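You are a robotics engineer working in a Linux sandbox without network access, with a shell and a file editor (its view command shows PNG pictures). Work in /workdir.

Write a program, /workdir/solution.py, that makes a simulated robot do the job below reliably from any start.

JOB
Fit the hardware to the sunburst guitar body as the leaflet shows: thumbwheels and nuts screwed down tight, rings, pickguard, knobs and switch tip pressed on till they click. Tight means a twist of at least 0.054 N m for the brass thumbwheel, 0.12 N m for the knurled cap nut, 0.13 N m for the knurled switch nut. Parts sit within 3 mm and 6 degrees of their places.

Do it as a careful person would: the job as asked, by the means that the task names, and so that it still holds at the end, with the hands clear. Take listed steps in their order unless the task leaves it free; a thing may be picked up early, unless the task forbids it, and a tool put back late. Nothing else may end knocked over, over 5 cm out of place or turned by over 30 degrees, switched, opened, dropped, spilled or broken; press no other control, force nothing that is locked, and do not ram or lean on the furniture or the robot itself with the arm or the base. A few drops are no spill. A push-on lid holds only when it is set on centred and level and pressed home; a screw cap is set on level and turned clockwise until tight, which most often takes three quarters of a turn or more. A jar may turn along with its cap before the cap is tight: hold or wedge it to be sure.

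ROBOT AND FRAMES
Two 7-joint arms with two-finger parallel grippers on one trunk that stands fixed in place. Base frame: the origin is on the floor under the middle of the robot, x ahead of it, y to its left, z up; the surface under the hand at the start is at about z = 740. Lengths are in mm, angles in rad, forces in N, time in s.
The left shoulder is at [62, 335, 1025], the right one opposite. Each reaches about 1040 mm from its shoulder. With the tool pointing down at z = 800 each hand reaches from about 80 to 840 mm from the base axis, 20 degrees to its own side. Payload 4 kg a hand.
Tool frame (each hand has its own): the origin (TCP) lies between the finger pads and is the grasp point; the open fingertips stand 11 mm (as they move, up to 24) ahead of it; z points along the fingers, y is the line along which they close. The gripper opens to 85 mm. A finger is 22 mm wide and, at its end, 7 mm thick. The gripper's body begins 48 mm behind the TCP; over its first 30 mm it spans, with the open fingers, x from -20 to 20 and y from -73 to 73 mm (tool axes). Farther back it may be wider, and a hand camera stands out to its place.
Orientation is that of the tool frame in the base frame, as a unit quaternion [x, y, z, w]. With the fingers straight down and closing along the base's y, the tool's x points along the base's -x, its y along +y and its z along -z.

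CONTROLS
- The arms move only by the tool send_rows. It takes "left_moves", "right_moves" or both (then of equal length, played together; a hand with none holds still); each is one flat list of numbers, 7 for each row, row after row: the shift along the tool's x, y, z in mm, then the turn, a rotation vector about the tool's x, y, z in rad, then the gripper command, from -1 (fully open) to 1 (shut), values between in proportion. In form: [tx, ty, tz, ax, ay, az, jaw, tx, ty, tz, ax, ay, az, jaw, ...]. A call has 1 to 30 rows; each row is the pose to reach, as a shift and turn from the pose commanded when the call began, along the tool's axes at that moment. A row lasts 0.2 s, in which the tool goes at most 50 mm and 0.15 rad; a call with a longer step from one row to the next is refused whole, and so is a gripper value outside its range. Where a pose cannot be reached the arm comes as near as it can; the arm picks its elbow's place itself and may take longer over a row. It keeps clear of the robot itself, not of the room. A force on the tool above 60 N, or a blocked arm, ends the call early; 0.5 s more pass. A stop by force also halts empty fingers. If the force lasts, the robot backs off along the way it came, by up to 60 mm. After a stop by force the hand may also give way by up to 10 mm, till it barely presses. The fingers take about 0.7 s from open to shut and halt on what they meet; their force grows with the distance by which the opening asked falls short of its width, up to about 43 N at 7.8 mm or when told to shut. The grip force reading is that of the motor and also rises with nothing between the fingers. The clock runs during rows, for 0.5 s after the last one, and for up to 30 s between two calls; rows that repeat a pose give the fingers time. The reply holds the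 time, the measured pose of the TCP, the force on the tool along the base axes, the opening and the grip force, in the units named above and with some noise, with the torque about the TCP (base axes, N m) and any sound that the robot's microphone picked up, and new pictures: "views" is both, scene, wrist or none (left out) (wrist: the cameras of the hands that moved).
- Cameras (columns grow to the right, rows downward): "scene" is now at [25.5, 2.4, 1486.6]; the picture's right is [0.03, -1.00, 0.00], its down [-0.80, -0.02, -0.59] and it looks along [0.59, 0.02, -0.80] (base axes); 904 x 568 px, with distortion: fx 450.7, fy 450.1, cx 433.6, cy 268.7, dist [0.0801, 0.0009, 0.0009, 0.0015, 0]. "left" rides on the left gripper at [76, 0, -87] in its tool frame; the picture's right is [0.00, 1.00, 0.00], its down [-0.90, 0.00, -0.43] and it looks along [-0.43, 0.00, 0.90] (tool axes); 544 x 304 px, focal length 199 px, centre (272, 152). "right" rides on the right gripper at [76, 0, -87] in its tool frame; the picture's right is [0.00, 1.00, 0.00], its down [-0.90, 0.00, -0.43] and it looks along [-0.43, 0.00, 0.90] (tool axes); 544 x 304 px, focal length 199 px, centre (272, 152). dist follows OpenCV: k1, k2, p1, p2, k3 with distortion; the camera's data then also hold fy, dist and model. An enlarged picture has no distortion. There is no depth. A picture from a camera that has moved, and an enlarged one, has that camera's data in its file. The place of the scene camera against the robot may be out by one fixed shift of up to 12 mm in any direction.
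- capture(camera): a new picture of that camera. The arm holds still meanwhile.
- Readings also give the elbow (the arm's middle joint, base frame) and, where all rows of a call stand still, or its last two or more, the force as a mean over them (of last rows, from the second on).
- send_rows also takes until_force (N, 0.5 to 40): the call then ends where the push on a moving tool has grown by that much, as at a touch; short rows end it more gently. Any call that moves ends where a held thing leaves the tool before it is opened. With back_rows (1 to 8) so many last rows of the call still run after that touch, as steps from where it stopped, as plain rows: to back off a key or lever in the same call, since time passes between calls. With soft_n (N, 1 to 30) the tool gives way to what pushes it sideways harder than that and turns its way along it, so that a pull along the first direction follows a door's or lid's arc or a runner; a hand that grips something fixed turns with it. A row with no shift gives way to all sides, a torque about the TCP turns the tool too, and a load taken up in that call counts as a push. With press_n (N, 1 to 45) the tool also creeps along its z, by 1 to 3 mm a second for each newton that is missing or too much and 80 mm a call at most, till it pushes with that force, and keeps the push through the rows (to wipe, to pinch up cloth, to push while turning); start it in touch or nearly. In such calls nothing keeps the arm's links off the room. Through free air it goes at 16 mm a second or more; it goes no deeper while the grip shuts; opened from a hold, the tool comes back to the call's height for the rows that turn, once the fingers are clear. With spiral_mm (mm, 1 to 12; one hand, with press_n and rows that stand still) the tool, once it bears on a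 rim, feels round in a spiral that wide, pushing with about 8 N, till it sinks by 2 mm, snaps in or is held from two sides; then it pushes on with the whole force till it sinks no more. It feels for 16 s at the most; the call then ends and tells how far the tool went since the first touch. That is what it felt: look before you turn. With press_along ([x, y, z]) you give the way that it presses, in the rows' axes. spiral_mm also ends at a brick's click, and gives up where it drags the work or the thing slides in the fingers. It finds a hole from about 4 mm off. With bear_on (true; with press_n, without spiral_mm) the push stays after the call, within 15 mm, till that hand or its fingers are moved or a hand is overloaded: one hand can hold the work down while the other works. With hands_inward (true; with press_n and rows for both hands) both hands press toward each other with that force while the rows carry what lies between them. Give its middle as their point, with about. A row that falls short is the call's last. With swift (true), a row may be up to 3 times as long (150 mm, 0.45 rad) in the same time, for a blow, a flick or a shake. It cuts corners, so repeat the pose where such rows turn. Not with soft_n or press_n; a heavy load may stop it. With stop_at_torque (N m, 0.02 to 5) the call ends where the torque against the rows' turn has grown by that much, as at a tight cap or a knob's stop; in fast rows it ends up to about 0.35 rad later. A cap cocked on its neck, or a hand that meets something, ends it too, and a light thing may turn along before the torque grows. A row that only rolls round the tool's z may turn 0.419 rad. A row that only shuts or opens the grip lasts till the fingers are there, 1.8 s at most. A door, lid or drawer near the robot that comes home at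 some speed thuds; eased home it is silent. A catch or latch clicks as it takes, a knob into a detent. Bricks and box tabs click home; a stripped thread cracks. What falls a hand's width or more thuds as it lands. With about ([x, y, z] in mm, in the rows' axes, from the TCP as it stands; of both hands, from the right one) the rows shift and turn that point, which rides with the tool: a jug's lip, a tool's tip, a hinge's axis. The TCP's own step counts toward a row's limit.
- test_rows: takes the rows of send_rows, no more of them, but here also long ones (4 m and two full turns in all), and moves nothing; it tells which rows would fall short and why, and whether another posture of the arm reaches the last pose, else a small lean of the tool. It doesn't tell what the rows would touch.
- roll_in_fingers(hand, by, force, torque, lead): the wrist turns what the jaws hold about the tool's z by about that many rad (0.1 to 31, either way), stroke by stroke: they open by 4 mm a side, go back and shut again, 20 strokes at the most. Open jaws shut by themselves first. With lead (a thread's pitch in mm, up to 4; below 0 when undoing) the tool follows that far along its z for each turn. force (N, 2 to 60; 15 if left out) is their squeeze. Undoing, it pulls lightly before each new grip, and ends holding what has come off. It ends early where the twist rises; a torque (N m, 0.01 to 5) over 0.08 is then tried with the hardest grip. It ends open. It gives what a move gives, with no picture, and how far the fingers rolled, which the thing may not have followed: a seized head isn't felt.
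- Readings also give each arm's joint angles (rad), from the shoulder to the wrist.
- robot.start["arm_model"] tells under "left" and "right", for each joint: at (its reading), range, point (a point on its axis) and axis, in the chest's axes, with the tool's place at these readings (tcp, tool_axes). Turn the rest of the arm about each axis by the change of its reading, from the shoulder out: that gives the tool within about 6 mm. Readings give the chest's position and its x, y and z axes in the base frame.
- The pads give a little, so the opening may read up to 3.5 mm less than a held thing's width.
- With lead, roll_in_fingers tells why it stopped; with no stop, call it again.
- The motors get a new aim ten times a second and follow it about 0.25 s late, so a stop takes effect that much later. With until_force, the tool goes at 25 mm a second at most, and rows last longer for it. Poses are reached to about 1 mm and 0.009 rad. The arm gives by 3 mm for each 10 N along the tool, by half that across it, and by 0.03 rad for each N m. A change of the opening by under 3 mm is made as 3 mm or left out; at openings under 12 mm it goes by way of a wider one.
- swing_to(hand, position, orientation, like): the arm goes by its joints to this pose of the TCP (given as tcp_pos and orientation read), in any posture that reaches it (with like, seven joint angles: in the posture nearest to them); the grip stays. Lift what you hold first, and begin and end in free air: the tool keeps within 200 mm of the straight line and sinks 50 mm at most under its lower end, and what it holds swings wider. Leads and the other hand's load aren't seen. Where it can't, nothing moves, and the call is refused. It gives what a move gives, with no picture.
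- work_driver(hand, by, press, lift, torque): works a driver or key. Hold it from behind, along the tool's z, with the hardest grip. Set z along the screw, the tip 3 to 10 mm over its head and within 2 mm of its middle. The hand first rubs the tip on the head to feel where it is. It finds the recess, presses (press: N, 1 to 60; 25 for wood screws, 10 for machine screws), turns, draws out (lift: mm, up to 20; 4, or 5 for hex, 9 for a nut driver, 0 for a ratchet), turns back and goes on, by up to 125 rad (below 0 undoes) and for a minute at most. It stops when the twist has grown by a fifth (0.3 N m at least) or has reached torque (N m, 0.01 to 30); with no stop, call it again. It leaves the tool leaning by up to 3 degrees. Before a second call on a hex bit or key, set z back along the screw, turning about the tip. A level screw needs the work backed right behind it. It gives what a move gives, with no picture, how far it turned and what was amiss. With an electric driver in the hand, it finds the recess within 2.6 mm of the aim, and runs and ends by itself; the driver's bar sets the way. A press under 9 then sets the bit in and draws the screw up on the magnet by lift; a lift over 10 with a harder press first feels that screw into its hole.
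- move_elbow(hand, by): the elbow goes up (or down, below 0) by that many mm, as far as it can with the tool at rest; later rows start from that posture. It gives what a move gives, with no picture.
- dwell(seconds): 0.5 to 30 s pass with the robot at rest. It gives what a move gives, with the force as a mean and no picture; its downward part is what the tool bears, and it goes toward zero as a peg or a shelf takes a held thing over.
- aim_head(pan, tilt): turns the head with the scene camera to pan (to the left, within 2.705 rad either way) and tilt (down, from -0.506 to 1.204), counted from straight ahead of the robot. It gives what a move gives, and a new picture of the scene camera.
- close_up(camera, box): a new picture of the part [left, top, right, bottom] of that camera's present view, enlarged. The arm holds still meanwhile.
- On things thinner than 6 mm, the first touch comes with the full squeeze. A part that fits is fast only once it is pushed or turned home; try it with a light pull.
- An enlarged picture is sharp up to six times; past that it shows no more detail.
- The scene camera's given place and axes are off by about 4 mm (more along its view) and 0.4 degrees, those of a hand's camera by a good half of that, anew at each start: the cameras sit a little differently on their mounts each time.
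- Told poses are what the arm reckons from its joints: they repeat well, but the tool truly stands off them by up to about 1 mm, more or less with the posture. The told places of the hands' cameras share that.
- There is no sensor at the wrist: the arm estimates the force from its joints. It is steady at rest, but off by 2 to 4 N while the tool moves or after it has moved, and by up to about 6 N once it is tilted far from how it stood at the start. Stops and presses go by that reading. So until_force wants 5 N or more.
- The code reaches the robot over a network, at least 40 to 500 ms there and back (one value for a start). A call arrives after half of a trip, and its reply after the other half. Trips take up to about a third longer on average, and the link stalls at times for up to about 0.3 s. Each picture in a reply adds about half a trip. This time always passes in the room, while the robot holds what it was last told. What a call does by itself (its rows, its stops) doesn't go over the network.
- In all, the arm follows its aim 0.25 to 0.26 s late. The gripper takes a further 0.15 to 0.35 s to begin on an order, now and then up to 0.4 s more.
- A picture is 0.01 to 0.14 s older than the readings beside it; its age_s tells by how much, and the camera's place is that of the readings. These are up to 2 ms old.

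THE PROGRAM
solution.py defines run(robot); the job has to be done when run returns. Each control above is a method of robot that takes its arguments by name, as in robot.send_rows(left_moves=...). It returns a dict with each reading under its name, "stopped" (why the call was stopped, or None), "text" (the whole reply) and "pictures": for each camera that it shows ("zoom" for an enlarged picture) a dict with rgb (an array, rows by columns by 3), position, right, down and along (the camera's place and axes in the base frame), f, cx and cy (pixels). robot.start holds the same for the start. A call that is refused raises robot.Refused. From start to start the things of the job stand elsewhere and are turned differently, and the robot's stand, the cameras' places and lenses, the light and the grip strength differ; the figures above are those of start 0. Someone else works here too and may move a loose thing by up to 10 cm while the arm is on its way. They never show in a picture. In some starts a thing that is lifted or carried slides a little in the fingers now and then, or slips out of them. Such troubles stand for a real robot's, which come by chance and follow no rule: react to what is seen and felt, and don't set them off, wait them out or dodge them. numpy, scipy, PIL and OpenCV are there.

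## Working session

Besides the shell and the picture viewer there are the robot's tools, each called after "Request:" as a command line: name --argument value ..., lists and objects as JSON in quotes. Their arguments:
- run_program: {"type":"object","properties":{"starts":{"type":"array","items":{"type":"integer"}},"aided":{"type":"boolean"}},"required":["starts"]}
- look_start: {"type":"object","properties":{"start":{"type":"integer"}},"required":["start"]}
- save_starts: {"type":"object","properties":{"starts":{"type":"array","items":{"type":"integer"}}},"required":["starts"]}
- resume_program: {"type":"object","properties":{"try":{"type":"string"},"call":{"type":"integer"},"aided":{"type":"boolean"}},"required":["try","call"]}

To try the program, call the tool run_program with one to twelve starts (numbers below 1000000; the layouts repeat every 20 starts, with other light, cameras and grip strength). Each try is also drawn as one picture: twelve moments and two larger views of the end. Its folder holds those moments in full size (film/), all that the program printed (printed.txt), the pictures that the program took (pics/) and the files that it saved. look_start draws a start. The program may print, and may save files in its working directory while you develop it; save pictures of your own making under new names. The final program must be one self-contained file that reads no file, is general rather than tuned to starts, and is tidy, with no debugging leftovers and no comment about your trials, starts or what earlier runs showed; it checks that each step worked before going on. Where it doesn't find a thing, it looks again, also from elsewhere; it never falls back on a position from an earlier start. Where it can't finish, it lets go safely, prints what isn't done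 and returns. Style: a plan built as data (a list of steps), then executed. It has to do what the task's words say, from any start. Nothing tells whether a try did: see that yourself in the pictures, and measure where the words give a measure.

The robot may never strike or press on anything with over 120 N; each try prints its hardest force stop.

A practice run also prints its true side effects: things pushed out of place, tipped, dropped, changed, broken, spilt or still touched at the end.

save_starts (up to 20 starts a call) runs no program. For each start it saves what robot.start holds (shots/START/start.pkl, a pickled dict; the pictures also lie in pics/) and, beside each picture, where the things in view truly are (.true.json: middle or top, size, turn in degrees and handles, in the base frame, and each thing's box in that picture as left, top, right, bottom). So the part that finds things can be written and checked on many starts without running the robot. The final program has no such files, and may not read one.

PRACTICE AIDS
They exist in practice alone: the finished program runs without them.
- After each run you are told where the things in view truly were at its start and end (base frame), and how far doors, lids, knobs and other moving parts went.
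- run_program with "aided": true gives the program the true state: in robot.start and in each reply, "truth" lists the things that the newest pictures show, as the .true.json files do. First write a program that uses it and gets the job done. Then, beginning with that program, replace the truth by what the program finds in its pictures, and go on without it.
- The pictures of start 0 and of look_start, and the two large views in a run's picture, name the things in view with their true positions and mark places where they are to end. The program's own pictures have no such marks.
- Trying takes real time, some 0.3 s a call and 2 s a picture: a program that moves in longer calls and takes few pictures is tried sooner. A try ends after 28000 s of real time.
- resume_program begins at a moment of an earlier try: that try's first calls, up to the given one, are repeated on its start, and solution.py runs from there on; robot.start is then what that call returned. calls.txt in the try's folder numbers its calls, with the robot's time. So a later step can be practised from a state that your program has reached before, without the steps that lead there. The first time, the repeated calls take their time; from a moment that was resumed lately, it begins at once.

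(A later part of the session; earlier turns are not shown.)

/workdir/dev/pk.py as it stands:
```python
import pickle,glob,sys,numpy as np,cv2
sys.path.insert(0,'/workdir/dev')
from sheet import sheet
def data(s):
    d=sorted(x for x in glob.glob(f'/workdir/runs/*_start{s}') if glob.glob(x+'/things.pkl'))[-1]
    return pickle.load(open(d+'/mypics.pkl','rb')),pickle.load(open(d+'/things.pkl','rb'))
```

Request:
run_program --starts '[21,22,23,24,25,26,27,28,31,32,33,35]' --aided false

```text
start 21: the program ran to its end; ended at 2127 s after 952 calls; force stops 0; side effects: none; picture: runs/026_start21/film.png
truly, at the start (base frame, mm): chrome pickup middle [486.0, 269.0, 760.0], turned -88.0 degrees; chrome pickup middle [488.0, 151.0, 760.0], turned 92.0 degrees; saddle bridge middle [651.0, -500.0, 755.0], turned -179.0 degrees; tailpiece bar middle [812.0, -436.0, 750.0], turned -103.0 degrees; switch washer middle [610.0, -425.0, 756.0], turned -90.0 degrees; pickup ring middle [624.0, 277.0, 752.0], turned 2.0 degrees; pickup ring middle [603.0, 182.0, 752.0], turned -88.0 degrees; black pickguard middle [713.0, 227.0, 757.0], turned -88.0 degrees; brass thumbwheel middle [550.0, -470.0, 757.0], turned -90.0 degrees; knurled cap nut middle [456.0, -420.0, 754.0], turned 160.0 degrees; brass thumbwheel middle [550.0, -415.0, 757.0], turned -90.0 degrees; knurled cap nut middle [576.0, -636.0, 746.0], turned 59.0 degrees; gold volume knob middle [499.0, -511.0, 756.0], turned -167.0 degrees; gold volume knob middle [713.0, -399.0, 756.0], turned 101.0 degrees; black tone knob middle [692.0, -582.0, 748.0], turned -67.0 degrees; knurled switch nut middle [610.0, -480.0, 758.0], turned -90.0 degrees
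truly, at the end (base frame, mm): chrome pickup middle [599.0, -105.0, 786.0], turned -89.0 degrees; chrome pickup middle [602.0, -199.0, 786.0], turned -89.0 degrees; saddle bridge middle [598.0, -50.0, 799.0], turned 91.0 degrees; tailpiece bar middle [598.0, -1.0, 793.0], turned -90.0 degrees; switch washer middle [687.0, -266.0, 786.0], turned -76.0 degrees; pickup ring middle [601.0, -198.0, 789.0], turned -89.0 degrees; pickup ring middle [600.0, -104.0, 789.0], turned -89.0 degrees; black pickguard middle [525.0, -198.0, 793.0], turned -89.0 degrees; brass thumbwheel middle [636.0, -50.0, 790.0], turned -34.0 degrees; knurled cap nut middle [557.0, -1.0, 805.0], turned -137.0 degrees; brass thumbwheel middle [562.0, -51.0, 790.0], turned -74.0 degrees; knurled cap nut middle [639.0, 0.0, 805.0], turned 102.0 degrees; gold volume knob middle [501.0, -88.0, 795.0], turned -120.0 degrees; gold volume knob middle [486.0, -32.0, 795.0], turned 143.0 degrees; black tone knob middle [497.0, 24.0, 795.0], turned -23.0 degrees; knurled switch nut middle [688.0, -265.0, 790.0], turned -79.0 degrees
bridge: the bridge is no longer where it was
pickup: the pickup slipped from the fingers
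pickup: no way to take hold of the pickup
pickup: the right arm fell short
While getting clear: the right arm fell short
While getting clear: the right arm fell short
While getting clear: the right arm fell short
pickup: the right arm fell short
While getting clear: the right arm fell short
While getting clear: the right arm fell short
While getting clear: swing_to was refused: it found no way there; nothing moved
pickup: the right arm fell short
While getting clear: the right arm fell short
While getting clear: swing_to was refused: it found no way there; nothing moved
While getting clear: swing_to was refused: it found no way there; nothing moved
pickup: the right arm fell short
While getting clear: the right arm fell short
While getting clear: swing_to was refused: it found no way there; nothing moved
pickup ring: the pickup ring slipped from the fingers

start 22: the program ran to its end; ended at 1826 s after 792 calls; force stops 0; side effects: none; picture: runs/026_start22/film.png
truly, at the start (base frame, mm): chrome pickup middle [408.0, 346.0, 760.0], turned -84.0 degrees; chrome pickup middle [544.0, 456.0, 757.0], turned -160.0 degrees; saddle bridge middle [782.0, -367.0, 747.0], turned 18.0 degrees; tailpiece bar middle [675.0, -509.0, 746.0], turned -60.0 degrees; switch washer middle [560.0, -325.0, 756.0], turned -90.0 degrees; pickup ring middle [558.0, 328.0, 752.0], turned 36.0 degrees; pickup ring middle [422.0, 448.0, 749.0], turned -179.0 degrees; black pickguard middle [653.0, 336.0, 757.0], turned -86.0 degrees; brass thumbwheel middle [500.0, -370.0, 757.0], turned -90.0 degrees; knurled cap nut middle [699.0, -269.0, 746.0], turned -35.0 degrees; brass thumbwheel middle [500.0, -315.0, 757.0], turned -90.0 degrees; knurled cap nut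 middle [367.0, -234.0, 746.0], turned 104.0 degrees; gold volume knob middle [681.0, -313.0, 756.0], turned 40.0 degrees; gold volume knob middle [414.0, -352.0, 756.0], turned -179.0 degrees; black tone knob middle [455.0, -528.0, 748.0], turned 124.0 degrees; knurled switch nut middle [560.0, -380.0, 758.0], turned -90.0 degrees
truly, at the end (base frame, mm): chrome pickup middle [551.0, -5.0, 786.0], turned -90.0 degrees; chrome pickup middle [551.0, -98.0, 786.0], turned 90.0 degrees; saddle bridge middle [550.0, 49.0, 799.0], turned -90.0 degrees; tailpiece bar middle [550.0, 99.0, 793.0], turned 90.0 degrees; switch washer middle [636.0, -166.0, 786.0], turned -103.0 degrees; pickup ring middle [551.0, -5.0, 789.0], turned -91.0 degrees; pickup ring middle [551.0, -99.0, 789.0], turned 90.0 degrees; black pickguard middle [474.0, -98.0, 793.0], turned -90.0 degrees; knurled cap nut middle [592.0, 99.0, 805.0], turned 31.0 degrees; brass thumbwheel middle [514.0, 49.0, 790.0], turned -57.0 degrees; knurled cap nut middle [510.0, 99.0, 805.0], turned 87.0 degrees; gold volume knob middle [438.0, 69.0, 795.0], turned 106.0 degrees; gold volume knob middle [453.0, 13.0, 795.0], turned -130.0 degrees; black tone knob middle [450.0, 125.0, 795.0], turned -159.0 degrees; knurled switch nut middle [636.0, -167.0, 790.0], turned -93.0 degrees; switch tip middle [636.0, -167.0, 809.0], turned -19.0 degrees

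start 23: the program ran to its end; ended at 1966 s after 792 calls; force stops 0; side effects: none; picture: runs/026_start23/film.png
truly, at the start (base frame, mm): chrome pickup middle [399.0, 412.0, 760.0], turned 77.0 degrees; chrome pickup middle [544.0, 500.0, 752.0], turned 84.0 degrees; saddle bridge middle [337.0, -496.0, 747.0], turned 78.0 degrees; tailpiece bar middle [560.0, -432.0, 751.0], turned 36.0 degrees; switch washer middle [460.0, -275.0, 756.0], turned -90.0 degrees; pickup ring middle [711.0, 323.0, 744.0], turned -91.0 degrees; pickup ring middle [677.0, 450.0, 744.0], turned 162.0 degrees; black pickguard middle [576.0, 372.0, 757.0], turned -90.0 degrees; brass thumbwheel middle [400.0, -320.0, 757.0], turned -90.0 degrees; knurled cap nut middle [456.0, -458.0, 746.0], turned 135.0 degrees; brass thumbwheel middle [400.0, -265.0, 757.0], turned -90.0 degrees; knurled cap nut middle [297.0, -440.0, 746.0], turned -117.0 degrees; gold volume knob middle [311.0, -394.0, 756.0], turned 110.0 degrees; gold volume knob middle [396.0, -374.0, 756.0], turned -85.0 degrees; black tone knob middle [653.0, -279.0, 748.0], turned 97.0 degrees; knurled switch nut middle [460.0, -330.0, 758.0], turned -90.0 degrees
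truly, at the end (base frame, mm): chrome pickup middle [451.0, 44.0, 786.0], turned 89.0 degrees; chrome pickup middle [450.0, -50.0, 786.0], turned 90.0 degrees; saddle bridge middle [452.0, 99.0, 799.0], turned -90.0 degrees; tailpiece bar middle [451.0, 149.0, 793.0], turned 89.0 degrees; switch washer middle [536.0, -118.0, 786.0], turned -67.0 degrees; pickup ring middle [451.0, 44.0, 789.0], turned -90.0 degrees; pickup ring middle [450.0, -50.0, 789.0], turned 90.0 degrees; black pickguard middle [374.0, -48.0, 793.0], turned -90.0 degrees; brass thumbwheel middle [414.0, 98.0, 790.0], turned -46.0 degrees; knurled cap nut middle [492.0, 148.0, 805.0], turned 176.0 degrees; brass thumbwheel middle [488.0, 98.0, 790.0], turned -59.0 degrees; knurled cap nut middle [410.0, 148.0, 805.0], turned -52.0 degrees; gold volume knob middle [338.0, 119.0, 795.0], turned -98.0 degrees; gold volume knob middle [353.0, 63.0, 795.0], turned -26.0 degrees; black tone knob middle [350.0, 175.0, 795.0], turned 112.0 degrees; knurled switch nut middle [535.0, -118.0, 790.0], turned -93.0 degrees

start 24: the program ran to its end; ended at 2206 s after 879 calls; force stops 0; side effects: none; picture: runs/026_start24/film.png
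truly, at the start (base frame, mm): chrome pickup middle [785.0, 223.0, 752.0], turned 167.0 degrees; chrome pickup middle [545.0, 410.0, 752.0], turned 86.0 degrees; saddle bridge middle [669.0, -369.0, 755.0], turned 127.0 degrees; tailpiece bar middle [801.0, -374.0, 746.0], turned 132.0 degrees; switch washer middle [560.0, -375.0, 756.0], turned -90.0 degrees; pickup ring middle [581.0, 310.0, 752.0], turned -70.0 degrees; pickup ring middle [457.0, 349.0, 752.0], turned 8.0 degrees; black pickguard middle [676.0, 272.0, 757.0], turned -90.0 degrees; brass thumbwheel middle [500.0, -420.0, 757.0], turned -90.0 degrees; knurled cap nut middle [426.0, -565.0, 746.0], turned 131.0 degrees; brass thumbwheel middle [500.0, -365.0, 757.0], turned -90.0 degrees; knurled cap nut middle [480.0, -317.0, 748.0], turned 2.0 degrees; gold volume knob middle [515.0, -566.0, 748.0], turned 5.0 degrees; gold volume knob middle [684.0, -484.0, 756.0], turned -93.0 degrees; black tone knob middle [400.0, -519.0, 752.0], turned -2.0 degrees; knurled switch nut middle [560.0, -430.0, 758.0], turned -90.0 degrees
truly, at the end (base frame, mm): chrome pickup middle [553.0, -146.0, 786.0], turned 91.0 degrees; chrome pickup middle [552.0, -52.0, 786.0], turned 90.0 degrees; saddle bridge middle [550.0, 2.0, 799.0], turned 90.0 degrees; tailpiece bar middle [551.0, 51.0, 793.0], turned 90.0 degrees; switch washer middle [639.0, -213.0, 786.0], turned -72.0 degrees; pickup ring middle [552.0, -146.0, 789.0], turned -89.0 degrees; pickup ring middle [551.0, -52.0, 789.0], turned -90.0 degrees; black pickguard middle [476.0, -146.0, 793.0], turned -90.0 degrees; brass thumbwheel middle [588.0, 2.0, 790.0], turned -46.0 degrees; knurled cap nut middle [509.0, 52.0, 805.0], turned -172.0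 degrees; brass thumbwheel middle [514.0, 2.0, 790.0], turned -40.0 degrees; knurled cap nut middle [591.0, 52.0, 805.0], turned 29.0 degrees; gold volume knob middle [438.0, 21.0, 795.0], turned 67.0 degrees; gold volume knob middle [453.0, -35.0, 795.0], turned -47.0 degrees; black tone knob middle [449.0, 77.0, 795.0], turned 146.0 degrees; knurled switch nut middle [639.0, -213.0, 790.0], turned -94.0 degrees

start 25: the program ran to its end; ended at 2018 s after 798 calls; force stops 0; side effects: none; picture: runs/026_start25/film.png
truly, at the start (base frame, mm): chrome pickup middle [545.0, 255.0, 760.0], turned 143.0 degrees; chrome pickup middle [547.0, 346.0, 757.0], turned -133.0 degrees; saddle bridge middle [653.0, -627.0, 747.0], turned -84.0 degrees; tailpiece bar middle [724.0, -396.0, 753.0], turned -127.0 degrees; switch washer middle [560.0, -425.0, 756.0], turned -90.0 degrees; pickup ring middle [818.0, 178.0, 744.0], turned 101.0 degrees; pickup ring middle [437.0, 171.0, 752.0], turned -107.0 degrees; black pickguard middle [676.0, 222.0, 757.0], turned -90.0 degrees; brass thumbwheel middle [500.0, -470.0, 757.0], turned -90.0 degrees; knurled cap nut middle [536.0, -636.0, 746.0], turned 31.0 degrees; brass thumbwheel middle [500.0, -415.0, 757.0], turned -90.0 degrees; knurled cap nut middle [771.0, -593.0, 746.0], turned 98.0 degrees; gold volume knob middle [828.0, -472.0, 748.0], turned -171.0 degrees; gold volume knob middle [387.0, -506.0, 751.0], turned 141.0 degrees; black tone knob middle [826.0, -375.0, 748.0], turned -90.0 degrees; knurled switch nut middle [560.0, -480.0, 758.0], turned -90.0 degrees
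truly, at the end (base frame, mm): chrome pickup middle [551.0, -103.0, 786.0], turned 90.0 degrees; chrome pickup middle [552.0, -198.0, 786.0], turned 90.0 degrees; saddle bridge middle [551.0, -49.0, 799.0], turned -90.0 degrees; tailpiece bar middle [552.0, 0.0, 793.0], turned 90.0 degrees; switch washer middle [637.0, -266.0, 786.0], turned -136.0 degrees; pickup ring middle [551.0, -198.0, 789.0], turned 90.0 degrees; pickup ring middle [551.0, -104.0, 789.0], turned -90.0 degrees; black pickguard middle [475.0, -197.0, 793.0], turned -90.0 degrees; brass thumbwheel middle [588.0, -50.0, 790.0], turned -55.0 degrees; knurled cap nut middle [510.0, 0.0, 805.0], turned 82.0 degrees; brass thumbwheel middle [514.0, -50.0, 790.0], turned -27.0 degrees; knurled cap nut middle [592.0, 0.0, 805.0], turned -137.0 degrees; gold volume knob middle [438.0, -30.0, 795.0], turned 68.0 degrees; gold volume knob middle [453.0, -86.0, 795.0], turned -24.0 degrees; black tone knob middle [450.0, 26.0, 795.0], turned -172.0 degrees; knurled switch nut middle [637.0, -266.0, 790.0], turned -115.0 degrees

start 26: the program ran to its end; ended at 1928 s after 779 calls; force stops 0; side effects: none; picture: runs/026_start26/film.png
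truly, at the start (base frame, mm): chrome pickup middle [410.0, 308.0, 760.0], turned -147.0 degrees; chrome pickup middle [496.0, 167.0, 758.0], turned 92.0 degrees; saddle bridge middle [407.0, -365.0, 755.0], turned -39.0 degrees; tailpiece bar middle [830.0, -366.0, 746.0], turned 154.0 degrees; switch washer middle [560.0, -375.0, 756.0], turned -90.0 degrees; pickup ring middle [439.0, 413.0, 744.0], turned 107.0 degrees; pickup ring middle [560.0, 276.0, 752.0], turned 146.0 degrees; black pickguard middle [676.0, 272.0, 757.0], turned -90.0 degrees; brass thumbwheel middle [500.0, -420.0, 757.0], turned -90.0 degrees; knurled cap nut middle [495.0, -590.0, 746.0], turned -7.0 degrees; brass thumbwheel middle [500.0, -365.0, 757.0], turned -90.0 degrees; knurled cap nut middle [662.0, -422.0, 754.0], turned 55.0 degrees; gold volume knob middle [549.0, -587.0, 748.0], turned 87.0 degrees; gold volume knob middle [391.0, -441.0, 752.0], turned -170.0 degrees; black tone knob middle [652.0, -576.0, 748.0], turned -4.0 degrees; knurled switch nut middle [560.0, -430.0, 758.0], turned -90.0 degrees
truly, at the end (base frame, mm): chrome pickup middle [552.0, -54.0, 786.0], turned 90.0 degrees; chrome pickup middle [551.0, -148.0, 786.0], turned 90.0 degrees; saddle bridge middle [551.0, 0.0, 799.0], turned 90.0 degrees; tailpiece bar middle [552.0, 50.0, 793.0], turned -90.0 degrees; switch washer middle [637.0, -217.0, 786.0], turned -55.0 degrees; pickup ring middle [551.0, -148.0, 789.0], turned 90.0 degrees; pickup ring middle [551.0, -54.0, 789.0], turned 89.0 degrees; black pickguard middle [475.0, -147.0, 793.0], turned -90.0 degrees; brass thumbwheel middle [588.0, 0.0, 790.0], turned -50.0 degrees; knurled cap nut middle [592.0, 50.0, 805.0], turned 21.0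 degrees; brass thumbwheel middle [514.0, 0.0, 790.0], turned -54.0 degrees; knurled cap nut middle [510.0, 50.0, 805.0], turned 69.0 degrees; gold volume knob middle [438.0, 20.0, 795.0], turned -153.0 degrees; gold volume knob middle [453.0, -36.0, 795.0], turned -9.0 degrees; black tone knob middle [450.0, 76.0, 795.0], turned 58.0 degrees; knurled switch nut middle [637.0, -216.0, 790.0], turned -84.0 degrees

start 27: the program ran to its end; ended at 1874 s after 681 calls; force stops 0; side effects: none; picture: runs/026_start27/film.png
truly, at the start (base frame, mm): chrome pickup middle [491.0, 478.0, 760.0], turned 46.0 degrees; chrome pickup middle [543.0, 302.0, 760.0], turned -23.0 degrees; saddle bridge middle [697.0, -384.0, 755.0], turned 5.0 degrees; tailpiece bar middle [883.0, -218.0, 746.0], turned -89.0 degrees; switch washer middle [660.0, -275.0, 756.0], turned -90.0 degrees; pickup ring middle [663.0, 461.0, 752.0], turned 37.0 degrees; pickup ring middle [647.0, 337.0, 752.0], turned -92.0 degrees; black pickguard middle [759.0, 375.0, 757.0], turned -92.0 degrees; brass thumbwheel middle [600.0, -320.0, 757.0], turned -90.0 degrees; knurled cap nut middle [486.0, -385.0, 746.0], turned -117.0 degrees; brass thumbwheel middle [600.0, -265.0, 757.0], turned -90.0 degrees; knurled cap nut middle [918.0, -297.0, 746.0], turned 4.0 degrees; gold volume knob middle [470.0, -333.0, 748.0], turned 160.0 degrees; gold volume knob middle [632.0, -433.0, 748.0], turned -162.0 degrees; black tone knob middle [503.0, -482.0, 748.0], turned 76.0 degrees; knurled switch nut middle [660.0, -330.0, 758.0], turned -90.0 degrees
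truly, at the end (base frame, mm): chrome pickup middle [491.0, 478.0, 760.0], turned 46.0 degrees; chrome pickup middle [543.0, 302.0, 760.0], turned -23.0 degrees; saddle bridge middle [650.0, 100.0, 799.0], turned 91.0 degrees; tailpiece bar middle [649.0, 149.0, 793.0], turned -90.0 degrees; switch washer middle [660.0, -275.0, 756.0], turned -90.0 degrees; pickup ring middle [663.0, 461.0, 752.0], turned 37.0 degrees; pickup ring middle [647.0, 337.0, 752.0], turned -92.0 degrees; black pickguard middle [759.0, 375.0, 757.0], turned -92.0 degrees; brass thumbwheel middle [613.0, 99.0, 790.0], turned -59.0 degrees; knurled cap nut middle [486.0, -385.0, 746.0], turned -117.0 degrees; brass thumbwheel middle [687.0, 100.0, 790.0], turned -132.0 degrees; knurled cap nut middle [608.0, 149.0, 805.0], turned 4.0 degrees; gold volume knob middle [470.0, -333.0, 748.0], turned 160.0 degrees; gold volume knob middle [632.0, -433.0, 748.0], turned -162.0 degrees; black tone knob middle [503.0, -482.0, 748.0], turned 76.0 degrees; knurled switch nut middle [660.0, -330.0, 758.0], turned -90.0 degrees
cap nut: the cap nut was not found
cap nut: the cap nut was not found
cap nut: the cap nut was not found
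cap nut: the cap nut was not found
Stopped: the cap nut could not be fitted. Not fitted: cap nut, pickup, pickup, pickup ring, pickup ring, pickguard, black knob, gold knob, gold knob, switch washer, switch nut, switch tip.

start 28: the program ran to its end; ended at 2002 s after 795 calls; force stops 0; side effects: none; picture: runs/026_start28/film.png
truly, at the start (base frame, mm): chrome pickup middle [459.0, 361.0, 760.0], turned 82.0 degrees; chrome pickup middle [437.0, 191.0, 760.0], turned -17.0 degrees; saddle bridge middle [464.0, -575.0, 747.0], turned 51.0 degrees; tailpiece bar middle [612.0, -390.0, 754.0], turned 7.0 degrees; switch washer middle [560.0, -375.0, 756.0], turned -90.0 degrees; pickup ring middle [551.0, 233.0, 752.0], turned 102.0 degrees; pickup ring middle [615.0, 404.0, 744.0], turned 81.0 degrees; black pickguard middle [676.0, 272.0, 757.0], turned -90.0 degrees; brass thumbwheel middle [500.0, -420.0, 757.0], turned -90.0 degrees; knurled cap nut middle [839.0, -389.0, 746.0], turned -20.0 degrees; brass thumbwheel middle [500.0, -365.0, 757.0], turned -90.0 degrees; knurled cap nut middle [671.0, -486.0, 754.0], turned -53.0 degrees; gold volume knob middle [740.0, -562.0, 748.0], turned -110.0 degrees; gold volume knob middle [440.0, -466.0, 756.0], turned 165.0 degrees; black tone knob middle [537.0, -530.0, 748.0], turned 86.0 degrees; knurled switch nut middle [560.0, -430.0, 758.0], turned -90.0 degrees
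truly, at the end (base frame, mm): chrome pickup middle [550.0, -58.0, 786.0], turned 91.0 degrees; chrome pickup middle [552.0, -152.0, 786.0], turned -89.0 degrees; saddle bridge middle [548.0, -3.0, 799.0], turned -89.0 degrees; tailpiece bar middle [548.0, 47.0, 793.0], turned 91.0 degrees; switch washer middle [639.0, -217.0, 786.0], turned -33.0 degrees; pickup ring middle [552.0, -151.0, 789.0], turned 91.0 degrees; pickup ring middle [550.0, -57.0, 789.0], turned 92.0 degrees; black pickguard middle [475.0, -152.0, 793.0], turned -89.0 degrees; brass thumbwheel middle [586.0, -3.0, 790.0], turned -50.0 degrees; knurled cap nut middle [589.0, 47.0, 805.0], turned -76.0 degrees; brass thumbwheel middle [512.0, -4.0, 790.0], turned -57.0 degrees; knurled cap nut middle [507.0, 46.0, 805.0], turned -16.0 degrees; gold volume knob middle [435.0, 14.0, 795.0], turned -48.0 degrees; gold volume knob middle [452.0, -41.0, 795.0], turned -147.0 degrees; black tone knob middle [446.0, 71.0, 795.0], turned 131.0 degrees; knurled switch nut middle [639.0, -218.0, 790.0], turned -93.0 degrees

start 31: the program ran to its end; ended at 2727 s after 1069 calls; force stops 0; side effects: none; picture: runs/026_start31/film.png
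truly, at the start (base frame, mm): chrome pickup middle [299.0, 487.0, 757.0], turned 64.0 degrees; chrome pickup middle [370.0, 373.0, 760.0], turned 5.0 degrees; saddle bridge middle [466.0, -448.0, 747.0], turned 104.0 degrees; tailpiece bar middle [587.0, -362.0, 754.0], turned -1.0 degrees; switch washer middle [460.0, -275.0, 756.0], turned -90.0 degrees; pickup ring middle [460.0, 503.0, 749.0], turned 5.0 degrees; pickup ring middle [459.0, 304.0, 752.0], turned -107.0 degrees; black pickguard middle [576.0, 372.0, 757.0], turned -90.0 degrees; brass thumbwheel middle [400.0, -320.0, 757.0], turned -90.0 degrees; knurled cap nut middle [346.0, -482.0, 746.0], turned -77.0 degrees; brass thumbwheel middle [400.0, -265.0, 757.0], turned -90.0 degrees; knurled cap nut middle [684.0, -329.0, 746.0], turned 45.0 degrees; gold volume knob middle [301.0, -274.0, 756.0], turned 75.0 degrees; gold volume knob middle [266.0, -97.0, 748.0], turned -121.0 degrees; black tone knob middle [388.0, -465.0, 748.0], turned -15.0 degrees; knurled switch nut middle [460.0, -330.0, 758.0], turned -90.0 degrees
truly, at the end (base frame, mm): chrome pickup middle [450.0, -48.0, 786.0], turned -90.0 degrees; chrome pickup middle [450.0, 46.0, 786.0], turned -90.0 degrees; saddle bridge middle [450.0, 100.0, 799.0], turned -90.0 degrees; tailpiece bar middle [449.0, 150.0, 793.0], turned 89.0 degrees; switch washer middle [535.0, -116.0, 786.0], turned -77.0 degrees; pickup ring middle [450.0, -48.0, 789.0], turned -90.0 degrees; pickup ring middle [449.0, 46.0, 789.0], turned -90.0 degrees; black pickguard middle [373.0, -47.0, 793.0], turned -90.0 degrees; brass thumbwheel middle [412.0, 100.0, 790.0], turned -51.0 degrees; knurled cap nut middle [408.0, 150.0, 805.0], turned 48.0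 degrees; brass thumbwheel middle [486.0, 100.0, 790.0], turned -60.0 degrees; knurled cap nut middle [490.0, 150.0, 805.0], turned 64.0 degrees; gold volume knob middle [336.0, 120.0, 795.0], turned 112.0 degrees; gold volume knob middle [351.0, 64.0, 795.0], turned -74.0 degrees; black tone knob middle [348.0, 176.0, 795.0], turned 74.0 degrees; knurled switch nut middle [536.0, -116.0, 790.0], turned -77.0 degrees
Trying again: swing_to was refused: it found no way there; nothing moved
switch tip: no room for the right hand
switch tip: the seat of the switch tip is not to be seen
switch tip: the seat of the switch tip is not to be seen
switch tip: no room for the right hand
switch tip: the seat of the switch tip is not to be seen
switch tip: no room for the right hand
While getting clear: the switch tip slipped from the fingers
switch tip: no way to take hold of the switch tip
switch tip: no way to take hold of the switch tip
switch tip: no way to take hold of the switch tip
switch tip: the switch tip is no longer where it was
switch tip: no way to take hold of the switch tip
switch tip: no way to take hold of the switch tip
Stopped: the switch tip could not be fitted. Not fitted: switch tip.

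start 32: the program ran to its end; ended at 1690 s after 529 calls; force stops 0; side effects: none; picture: runs/026_start32/film.png
truly, at the start (base frame, mm): chrome pickup middle [372.0, 315.0, 760.0], turned -15.0 degrees; chrome pickup middle [450.0, 416.0, 752.0], turned -26.0 degrees; saddle bridge middle [711.0, -478.0, 747.0], turned -171.0 degrees; tailpiece bar middle [638.0, -460.0, 754.0], turned 48.0 degrees; switch washer middle [510.0, -375.0, 756.0], turned -90.0 degrees; pickup ring middle [358.0, 200.0, 752.0], turned 111.0 degrees; pickup ring middle [495.0, 201.0, 752.0], turned 41.0 degrees; black pickguard middle [626.0, 272.0, 757.0], turned -90.0 degrees; brass thumbwheel middle [450.0, -420.0, 757.0], turned -90.0 degrees; knurled cap nut middle [372.0, -321.0, 746.0], turned -109.0 degrees; brass thumbwheel middle [450.0, -365.0, 757.0], turned -90.0 degrees; knurled cap nut middle [653.0, -396.0, 754.0], turned -69.0 degrees; gold volume knob middle [529.0, -564.0, 748.0], turned 121.0 degrees; gold volume knob middle [310.0, -196.0, 748.0], turned 156.0 degrees; black tone knob middle [429.0, -555.0, 748.0], turned -16.0 degrees; knurled switch nut middle [510.0, -430.0, 758.0], turned -90.0 degrees
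truly, at the end (base frame, mm): chrome pickup middle [372.0, 315.0, 760.0], turned -15.0 degrees; chrome pickup middle [450.0, 416.0, 752.0], turned -26.0 degrees; saddle bridge middle [456.0, -289.0, 749.0], turned -93.0 degrees; tailpiece bar middle [501.0, 50.0, 793.0], turned -90.0 degrees; switch washer middle [512.0, -390.0, 756.0], turned -88.0 degrees; pickup ring middle [358.0, 200.0, 752.0], turned 111.0 degrees; pickup ring middle [495.0, 201.0, 752.0], turned 41.0 degrees; black pickguard middle [626.0, 272.0, 757.0], turned -90.0 degrees; brass thumbwheel middle [539.0, 1.0, 790.0], turned -30.0 degrees; knurled cap nut middle [372.0, -321.0, 746.0], turned -109.0 degrees; brass thumbwheel middle [465.0, 1.0, 790.0], turned -42.0 degrees; knurled cap nut middle [655.0, -406.0, 754.0], turned -67.0 degrees; gold volume knob middle [529.0, -564.0, 748.0], turned 121.0 degrees; gold volume knob middle [310.0, -196.0, 748.0], turned 156.0 degrees; black tone knob middle [429.0, -555.0, 748.0], turned -16.0 degrees; knurled switch nut middle [513.0, -445.0, 758.0], turned -88.0 degrees
bridge: the bridge slipped from the fingers
bridge: the fingers did not close on the bridge
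bridge: the fingers did not close on the bridge
bridge: the fingers did not close on the bridge
bridge: the fingers did not close on the bridge
bridge: the fingers met something over the bridge
Stopped: the bridge could not be fitted. Not fitted: bridge, cap nut, cap nut, pickup, pickup, pickup ring, pickup ring, pickguard, black knob, gold knob, gold knob, switch washer, switch nut, switch tip.

start 33: the program ran to its end; ended at 1951 s after 787 calls; force stops 0; side effects: none; picture: runs/026_start33/film.png
truly, at the start (base frame, mm): chrome pickup middle [302.0, 259.0, 760.0], turned 149.0 degrees; chrome pickup middle [482.0, 408.0, 752.0], turned 104.0 degrees; saddle bridge middle [278.0, -333.0, 747.0], turned 178.0 degrees; tailpiece bar middle [585.0, -400.0, 754.0], turned 0.0 degrees; switch washer middle [460.0, -375.0, 756.0], turned -90.0 degrees; pickup ring middle [465.0, 320.0, 752.0], turned -90.0 degrees; pickup ring middle [362.0, 410.0, 744.0], turned 80.0 degrees; black pickguard middle [576.0, 272.0, 757.0], turned -90.0 degrees; brass thumbwheel middle [400.0, -420.0, 757.0], turned -90.0 degrees; knurled cap nut middle [651.0, -360.0, 746.0], turned -58.0 degrees; brass thumbwheel middle [400.0, -365.0, 757.0], turned -90.0 degrees; knurled cap nut middle [267.0, -408.0, 746.0], turned 43.0 degrees; gold volume knob middle [291.0, -509.0, 752.0], turned -73.0 degrees; gold volume knob middle [705.0, -443.0, 748.0], turned 151.0 degrees; black tone knob middle [345.0, -537.0, 748.0], turned 73.0 degrees; knurled switch nut middle [460.0, -430.0, 758.0], turned -90.0 degrees
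truly, at the end (base frame, mm): chrome pickup middle [450.0, -56.0, 786.0], turned -90.0 degrees; chrome pickup middle [451.0, -149.0, 786.0], turned 91.0 degrees; saddle bridge middle [449.0, -1.0, 799.0], turned -90.0 degrees; tailpiece bar middle [450.0, 48.0, 793.0], turned 90.0 degrees; switch washer middle [537.0, -217.0, 786.0], turned -60.0 degrees; pickup ring middle [450.0, -55.0, 789.0], turned -90.0 degrees; pickup ring middle [450.0, -149.0, 789.0], turned -89.0 degrees; black pickguard middle [374.0, -149.0, 793.0], turned -90.0 degrees; brass thumbwheel middle [413.0, -2.0, 790.0], turned -50.0 degrees; knurled cap nut middle [490.0, 49.0, 805.0], turned -37.0 degrees; brass thumbwheel middle [487.0, -1.0, 790.0], turned -45.0 degrees; knurled cap nut middle [408.0, 48.0, 805.0], turned -172.0 degrees; gold volume knob middle [352.0, -38.0, 795.0], turned 127.0 degrees; gold volume knob middle [336.0, 18.0, 795.0], turned 138.0 degrees; black tone knob middle [348.0, 74.0, 795.0], turned 164.0 degrees; knurled switch nut middle [537.0, -217.0, 790.0], turned -77.0 degrees

start 35: the program ran to its end; ended at 1984 s after 820 calls; force stops 0; side effects: none; picture: runs/026_start35/film.png
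truly, at the start (base frame, mm): chrome pickup middle [631.0, 213.0, 760.0], turned 180.0 degrees; chrome pickup middle [601.0, 352.0, 756.0], turned -164.0 degrees; saddle bridge middle [832.0, -403.0, 747.0], turned -5.0 degrees; tailpiece bar middle [655.0, -605.0, 746.0], turned -131.0 degrees; switch washer middle [660.0, -425.0, 756.0], turned -90.0 degrees; pickup ring middle [694.0, 365.0, 744.0], turned -103.0 degrees; pickup ring middle [861.0, 166.0, 748.0], turned 37.0 degrees; black pickguard middle [776.0, 222.0, 757.0], turned -90.0 degrees; brass thumbwheel middle [600.0, -470.0, 757.0], turned -90.0 degrees; knurled cap nut middle [758.0, -531.0, 754.0], turned 18.0 degrees; brass thumbwheel middle [600.0, -415.0, 757.0], turned -90.0 degrees; knurled cap nut middle [492.0, -643.0, 746.0], turned -35.0 degrees; gold volume knob middle [564.0, -610.0, 748.0], turned -68.0 degrees; gold volume knob middle [550.0, -566.0, 753.0], turned -179.0 degrees; black tone knob middle [480.0, -407.0, 748.0], turned 79.0 degrees; knurled switch nut middle [660.0, -480.0, 758.0], turned -90.0 degrees
truly, at the end (base frame, mm): chrome pickup middle [651.0, -104.0, 786.0], turned 89.0 degrees; chrome pickup middle [652.0, -198.0, 786.0], turned 90.0 degrees; saddle bridge middle [651.0, -50.0, 799.0], turned 90.0 degrees; tailpiece bar middle [651.0, 0.0, 793.0], turned -90.0 degrees; switch washer middle [737.0, -265.0, 786.0], turned -69.0 degrees; pickup ring middle [651.0, -104.0, 789.0], turned -90.0 degrees; pickup ring middle [651.0, -198.0, 789.0], turned 90.0 degrees; black pickguard middle [575.0, -197.0, 793.0], turned -90.0 degrees; brass thumbwheel middle [688.0, -50.0, 790.0], turned -53.0 degrees; knurled cap nut middle [610.0, 0.0, 805.0], turned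 42.0 degrees; brass thumbwheel middle [614.0, -50.0, 790.0], turned -60.0 degrees; knurled cap nut middle [692.0, 0.0, 805.0], turned 13.0 degrees; gold volume knob middle [538.0, -30.0, 795.0], turned -7.0 degrees; gold volume knob middle [553.0, -86.0, 795.0], turned -99.0 degrees; black tone knob middle [550.0, 26.0, 795.0], turned 78.0 degrees; knurled switch nut middle [737.0, -266.0, 790.0], turned -95.0 degrees
```

```bash
cd /workdir/runs; for s in 21 22 23 24 25 26 27 28 31 32 33 35; do echo "$s: $(grep -c TROUBLE 026_start$s/log.txt) troubles; $(tail -1 026_start$s/log.txt | cut -c1-80)"; done; echo; awk '/STEP cap nut \(41/{on=1} on' 026_start27/log.txt | head -50 | cut -c1-200
```

```text
21: 19 troubles; [952 2127s] END left 0 real 3369
22: 0 troubles; [792 1826s] END left 0 real 2980
23: 0 troubles; [792 1966s] END left 0 real 3019
24: 0 troubles; [879 2206s] END left 0 real 3457
25: 0 troubles; [798 2018s] END left 0 real 3170
26: 0 troubles; [779 1928s] END left 0 real 2933
27: 5 troubles; [681 1874s] END left 12 real 2937
28: 0 troubles; [795 2002s] END left 0 real 3123
31: 15 troubles; [1069 2727s] END left 1 real 4195
32: 7 troubles; [529 1690s] END left 14 real 3072
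33: 0 troubles; [787 1951s] END left 0 real 2937
35: 0 troubles; [820 1984s] END left 0 real 3143

[268 766s] STEP cap nut (41, 151) real 1211
[272 771s]    locate cap nut [481.6 494.8 758.9] t106 off [13. 12. 11.] sup 0.30 5s
[276 780s]    locate cap nut [481.7 498.4 748. ] t0 off [11.  6.  8.] sup 0.13 7s
[280 792s]    spot_parts cap n[-109  173] 2s
[284 800s]    locate cap nut [549.  174.  796.9] t180 off [ 4.  1. -0.] sup 0.24 17s
[288 815s]    locate cap nut [548.3 172.7 796.8] t180 off [ 4.  0. -0.] sup 0.19 21s
[291 837s]    spot_parts cap n[   9 -331] 2s
[291 837s]    spot_parts pickg[108 370] picku[ -9 335] picku[  8 459] picku[-156  483] picku[-110  302] washe[   6 -274] gold [ -22 -433] gold [-183 -332] black[-151 -482] nut[-41 150] tip[-108  173] 
[296 852s]    locate cap nut [ 661.1 -330.6  747.9] t0 off [-1.  1. -0.] sup 0.26 3s
[300 860s]    locate cap nut [ 660.9 -330.7  748.2] t0 off [-1.  0.  0.] sup 0.24 4s
[303 867s]    spot_parts cap n[-50 318] 2s
[303 867s]    spot_parts pickg[108 370] picku[  8 459] picku[ -7 335] picku[-156  483] picku[-110  302] washe[   6 -274] gold [ -22 -433] gold [-183 -332] black[-151 -482] nut[   7 -331] tip[-45 151] 
[307 879s]    locate cap nut [610.  320.1 748. ] t0 off [ 6.  2. -0.] sup 0.18 3s
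[311 887s]    locate cap nut [623.4 325.6 754.9] t74 off [14.  8.  3.] sup 0.21 4s
[314 894s]    spot_parts cap n[-50 340] 2s
[314 894s]    spot_parts pickg[108 370] picku[  8 459] picku[ -7 335] picku[-156  483] picku[-110  302] washe[   6 -274] gold [ -22 -433] gold [-183 -332] black[-151 -482] nut[   7 -331] tip[-45 151] 
[318 907s]    locate cap nut [612.4 349.5 758.1] t106 off [14.  9.  2.] sup 0.27 2s
[322 915s]    locate cap nut [624.8 348.6 755.3] t65 off [8. 4. 4.] sup 0.20 5s
[327 929s]    spot_parts cap n[   9 -331] 2s
[327 929s]    spot_parts pickg[108 371] picku[ 10 461] picku[ -7 336] picku[-110  302] picku[-165  -94] washe[  10 -276] gold [ -19 -435] gold [-174 -335] black[ -68 -502] nut[-152  -60] tip[-148 -480
[331 939s]    locate cap nut [ 659.7 -331.3  760.1] t180 off [-3. -0.  0.] sup 0.25 3s
[335 947s]    locate cap nut [ 660.9 -330.9  748. ] t0 off [-2.  0. -0.] sup 0.28 5s
[341 966s]    spot_parts cap n[ 48 439] 2s
[341 966s]    spot_parts pickg[108 371] picku[ -7 337] picku[ 10 461] picku[-109  302] picku[-150 -110] washe[  10 -276] gold [ -21 -435] gold [-174 -333] black[ -70 -500] nut[  10 -331] tip[-181 -259
[346 982s]    locate cap nut [704.6 441.7 760. ] t180 off [ 3.  3. -0.] sup 0.21 3s
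[350 989s]    locate cap nut [693.8 438.5 754.7] t63 off [-4.  3.  3.] sup 0.20 3s
[355 1002s]    spot_parts cap n[ 33 319] 2s
[355 1002s]    spot_parts pickg[108 371] picku[ 10 461] picku[ -7 337] picku[-111  302] picku[-149 -104] washe[  10 -276] gold [ -21 -435] gold [-174 -333] black[ -69 -500] nut[  10 -331] tip[-181 -25
[360 1017s]    locate cap nut [682.8 312.8 758.4] t103 off [-4. -0.  3.] sup 0.26 2s
[364 1025s]    locate cap nut [682.6 323.9 754.9] t75 off [-2. -1.  2.] sup 0.24 4s
[364 1025s] !! TROUBLE the cap nut was not found
[372 1042s]    follow_body shift [ 0.21  0.09 -0.15] turn [-0.  -0.   0.2] sup 0.70
[375 1047s]    spot_parts cap n[   9 -331] 2s
[375 1047s]    spot_parts pickg[108 370] picku[ -9 335] picku[  8 459] picku[-156  483] picku[-110  302] washe[   6 -274] gold [ -22 -433] gold [-183 -332] black[-151 -482] nut[-41 150] tip[-108  173]
[379 1061s]    locate cap nut [ 660.8 -330.7  748. ] t0 off [-2.  1.  0.] sup 0.26 3s
[383 1069s]    locate cap nut [ 661.1 -330.4  748.1] t0 off [-0.  1.  0.] sup 0.26 7s
[386 1076s]    spot_parts cap n[-121  118] 5s
[390 1084s]    locate cap nut [535.9 116.2 798.4] t159 off [4. 1. 2.] sup 0.27 14s
[394 1098s]    locate cap nut [536.8 118.1 796.7] t180 off [ 2.  0. -0.] sup 0.19 21s
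[397 1118s]    spot_parts cap n[-50 317] 2s
[397 1118s]    spot_parts pickg[108 370] picku[  8 459] picku[ -7 335] picku[-156  483] picku[-110  302] washe[   6 -274] gold [ -22 -433] gold [-183 -332] black[-151 -482] nut[   7 -331] tip[-45 151]
[401 1130s]    locate cap nut [623.5 327.4 755.8] t74 off [14. 11.  4.] sup 0.28 3s
[405 1138s]    locate cap nut [611.8 325.8 758. ] t106 off [7. 4. 2.] sup 0.24 5s
[408 1146s]    spot_parts cap n[-50 339] 2s
[408 1146s]    spot_parts pickg[108 370] picku[  8 459] picku[ -7 335] picku[-156  483] picku[-110  302] washe[   6 -274] gold [ -22 -433] gold [-183 -332] black[-151 -482] nut[   7 -331] tip[-45 151]
[412 1160s]    locate cap nut [623.6 325.4 756.2] t78 off [ 14. -13.   3.] sup 0.27 2s
[416 1168s]    locate cap nut [610. 320. 748.] t0 off [ -1. -12.  -0.] sup 0.15 4s
[419 1175s]    spot_parts cap n[ 27 317] 2s
[419 1175s]    spot_parts pickg[108 370] picku[  8 459] picku[ -9 335] picku[-156  483] picku[-110  302] washe[   6 -274] gold [ -22 -433] gold [-183 -332] black[-151 -482] nut[   7 -331] tip[-45 151]
[423 1188s]    locate cap nut [683.  324.1 754.8] t76 off [2. 2. 2.] sup 0.25 3s
```

View /workdir/runs/026_start27/film.png

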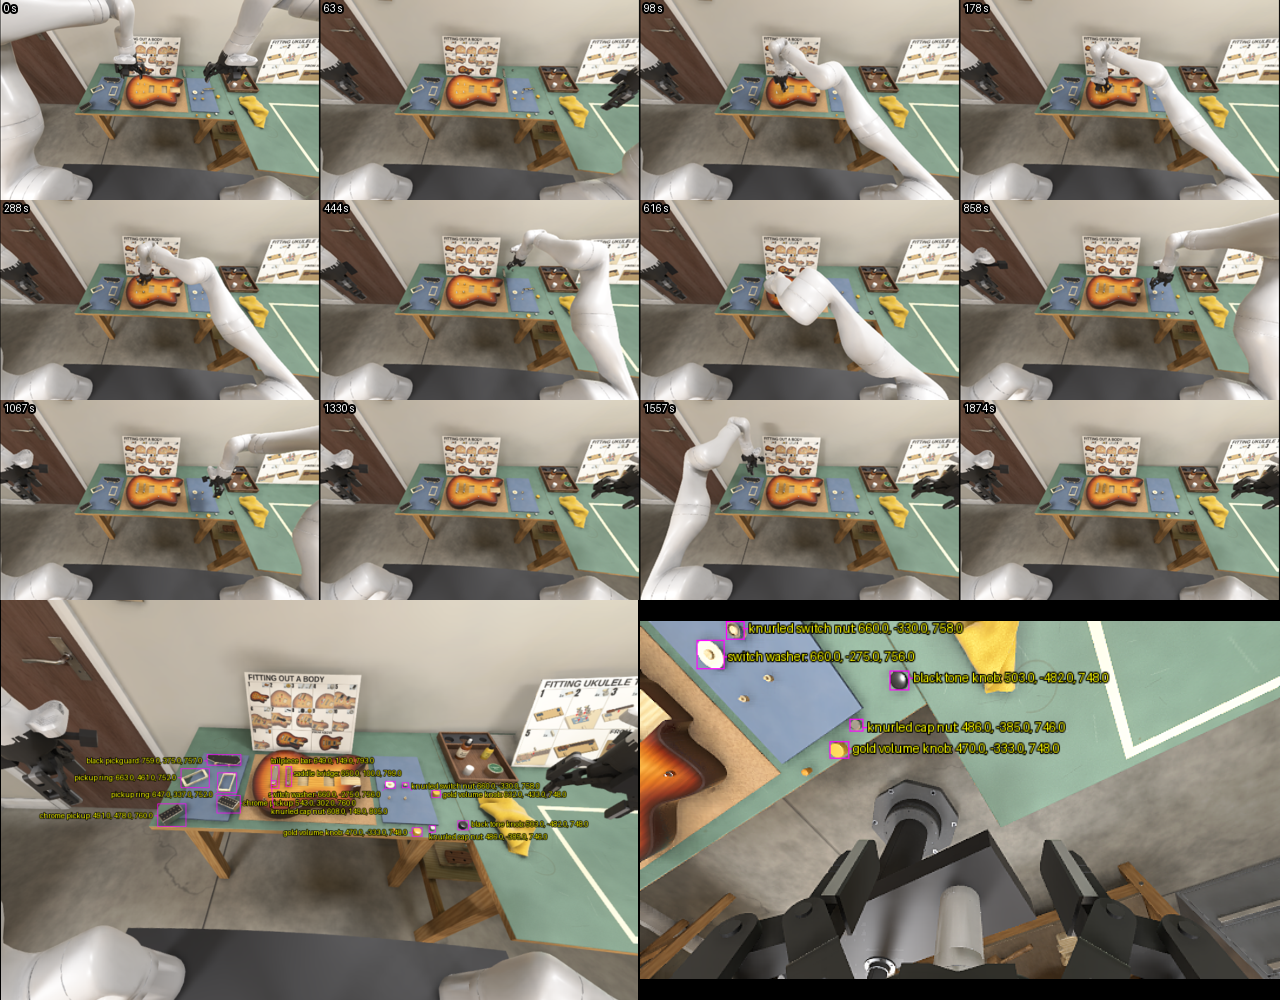

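```bash
cd /workdir/dev; cat load.py; head -12 ../runs/026_start27/log.txt | cut -c1-260; ls ../runs/026_start27/pics | head -12; ls *.py | tr '\n' ' '; cat mk_locset.py | head -40
```

```text
import glob,sys,os
sys.path.insert(0,'/workdir/dev')
from pk import *
def _src(pats):
    for f in sorted(glob.glob('/workdir/dev/src/*.py')):
        exec(compile(open(f).read(),f,'exec'),globals())
_src(None)
np.set_printoptions(precision=2,suppress=True,linewidth=200)
def mk(p,mount=np.eye(4)): return View(p,p.get('tool'),mount)
def over(view,edges,pose,scale=1.5,col=(0,255,0),im=None):
    if im is None: im=cv2.resize(view.rgb[:,:,::-1],None,fx=scale,fy=scale,interpolation=cv2.INTER_CUBIC)
    seen=inverse(view.camera)@pose; u,_=drawn(in_sight(edges,seen),seen,view)
    for p in u:
        if np.abs(p).max()<3000: cv2.circle(im,tuple(int(q) for q in np.round(((p+0.5)*scale-0.5)*16)),12,col,-1,cv2.LINE_AA,4)
    return im
def ortho(view,pose,z,xr,yr,res):
    X,Y=np.meshgrid(np.arange(xr[1],xr[0],-res),np.arange(yr[1],yr[0],-res),indexing='ij')
    return view.sample(view.rgb,view.project(carry(pose,np.dstack([X,Y,0*X+z]))))[:,:,::-1].copy()
def grid(im,xr,yr,res,step):
    for x in range(int(np.ceil(xr[0]/step))*step,int(xr[1]),step): r=int(round((xr[1]-x)/res)); cv2.line(im,(0,r),(im.shape[1],r),(0,0,255),1); cv2.putText(im,str(x),(2,r-2),0,.4,(0,255,255))
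    for y in range(int(np.ceil(yr[0]/step))*step,int(yr[1]),step): c=int(round((yr[1]-y)/res)); cv2.line(im,(c,0),(c,im.shape[0]),(0,0,255),1); cv2.putText(im,str(y),(c+2,12),0,.4,(0,255,255))
    return im
_data=data
def data(s):
    P,T=_data(s)
    for h in('left','right'):
        L=[p for p in P.values() if p['cam']==h]
        D=[p['position']-carry(p['tool'],CAMERA_AT) for p in L]; m=np.mean(D,0)
        for p,d in zip(L,D): p['tool']=moved(p['tool'],d-m)
    return P,T
[6 10s]    find_body shift [-0.64  3.65 14.84] turn [-0.2 -0.3  2.9] sup 0.75
[6 10s]    spot_parts pickg[108 370] picku[ -9 335] picku[  8 459] picku[-156  483] picku[-110  302] tailp[ 229 -219] bridg[  42 -383] washe[   6 -274] gold [ -22 -433] gold [-183 -332] black[-151 -482] thumb[ -54 -319] thumb[ -54 -265] nut[   7 -331] cap n[ 2
[12 34s]    calibrate mount [-1.68  0.65 -0.23] [-2. -5. -1.] body [652.86  -0.12 740.  ] -0.4 sup 0.71 5s
[20 56s]    calibrate mount [ 1.06 -1.79  0.53] [-0. -7.  4.] body [653.69  -0.2  740.  ] -1.5 sup 0.71 2s
[20 56s] STEP thumbwheel (-37, 101) real 97
[28 70s]    locate thumbwheel [ 600.8 -321.2  755.5] t0 off [ 1. -2.  0.] sup 0.72 4s
[28 70s]    plan direct right cost 0.15 w 18/4 tips [ 0.  -0.  -3.5] pitch 0 pick tilt 0 2s
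[31 77s]    pick shift [-0.05  0.11 -0.05] turn [-0.1  0.  -0. ] sup 0.67
[40 92s]    sight_seat shift [0.06 0.35 0.25] turn [-0. -0.  0.] sup 0.47
[41 92s]    refit_held d [-0.09 -0.26 -0.  ] turn [0. 0. 0.] sup 0.70 0s
[46 102s]     r until7 [617.  100.6 814.3] F [1.1, -0.1, 1.5] w 18.90 el 1168 
[53 110s]    inspect shift [ 0.16 -0.63  5.24] turn [-0.  0. -0.] sup 0.55
000_left.json
000_left.png
000_right.json
000_right.png
000_scene.json
000_scene.png
005_zoom.json
005_zoom.png
006_zoom.json
006_zoom.png
007_zoom.json
007_zoom.png
arm0.py cal.py e1.py e2.py ed.py exp_head.py fit0.py lib0.py load.py measure_body.py measure_parts.py mk_drop.py mk_locset.py mk_setup.py pk.py runview.py s_drop.py s_exp.py s_none.py s_reach.py s_sub.py s_watch.py sheet.py t_loc.py t_parts.py t_plan.py t_reach.py t_reach2.py t_scene.py t_start.py t_tray.py t_tumble.py t_why.py tail.py truth.py tune.py wheelz.py # collects all locate calls with the truth -> /workdir/dev/locset.pkl (index only)
from runview import *
NAME={'thumbwheel':'thumbwheel','tailpiece':'tailpiece','bridge':'bridge','cap nut':'cap nut','pickup':'chrome pickup','pickup ring':'pickup ring','pickguard':'pickguard','black knob':'black tone','gold knob':'gold vol','switch washer':'washer','switch nut':'switch nut','switch tip':'tip'}
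out=[]
for d in sorted(glob.glob('/workdir/runs/0[1-9][0-9]_start*')):
    name=d.split('/')[-1]
    if int(name[:3])<int(sys.argv[1]) or not os.path.exists(d+'/fits.pkl'): continue
    try: R=Run(name)
    except Exception as e: continue
    seen=set()
    for i,f in enumerate(R.fits):
        if f[0]!='locate' or len(f[2])<6: continue
        kind,views,place,heading,floors,upset=f[2][:6]; n=f[1]
        if (n in seen): continue
        seen.add(n)
        T=[t for v in views for t in R.truth.get(v['n'],[]) if NAME[kind] in t['name']]
        T=[t for t in T if np.hypot(*(np.array(t['centre'])-place)[:2])<30]
        t=min(T,key=lambda t:np.hypot(*(np.array(t['centre'])-place)[:2])) if T else None
        pose,sup=f[4]; K=KIND[kind]
        err=np.linalg.norm(K.middle(np.array(pose))-t['centre']) if t else None
        tilt=np.degrees(tilt_of(np.array(pose)))
        tt=t and (min(t['tilt'],180-t['tilt']) if K in REVERSIBLE else t['tilt'])
        out.append(dict(run=name,n=n,i=i,kind=kind,upset=upset,truth=t,sup=sup,err=err,tilt=tilt,ok=bool(t and err<3 and abs(tilt-tt)<12)))
pickle.dump(out,open('/workdir/dev/locset.pkl','wb'))
print(len(out))
for k in NAME:
    L=[o for o in out if o['kind']==k]
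    good=[o for o in L if o['ok']]
    bad=[o for o in L if o['err'] is not None and not o['ok']]; none=[o for o in L if o['err'] is None]
    print(k,len(L),'good',len(good),np.percentile([o['sup'] for o in good] or [0],[0,10,50]).round(2),'tilted',sum(o['tilt']>20 for o in good),'bad',[(o['run'][1:].replace('_start','/'),o['n'],round(o['sup'],2),round(o['tilt']),o['truth']['tilt']) for o in bad][:9],len(bad),'none',np.sort([o['sup'] for o in none]).round(2)[-8:],len(none))
```

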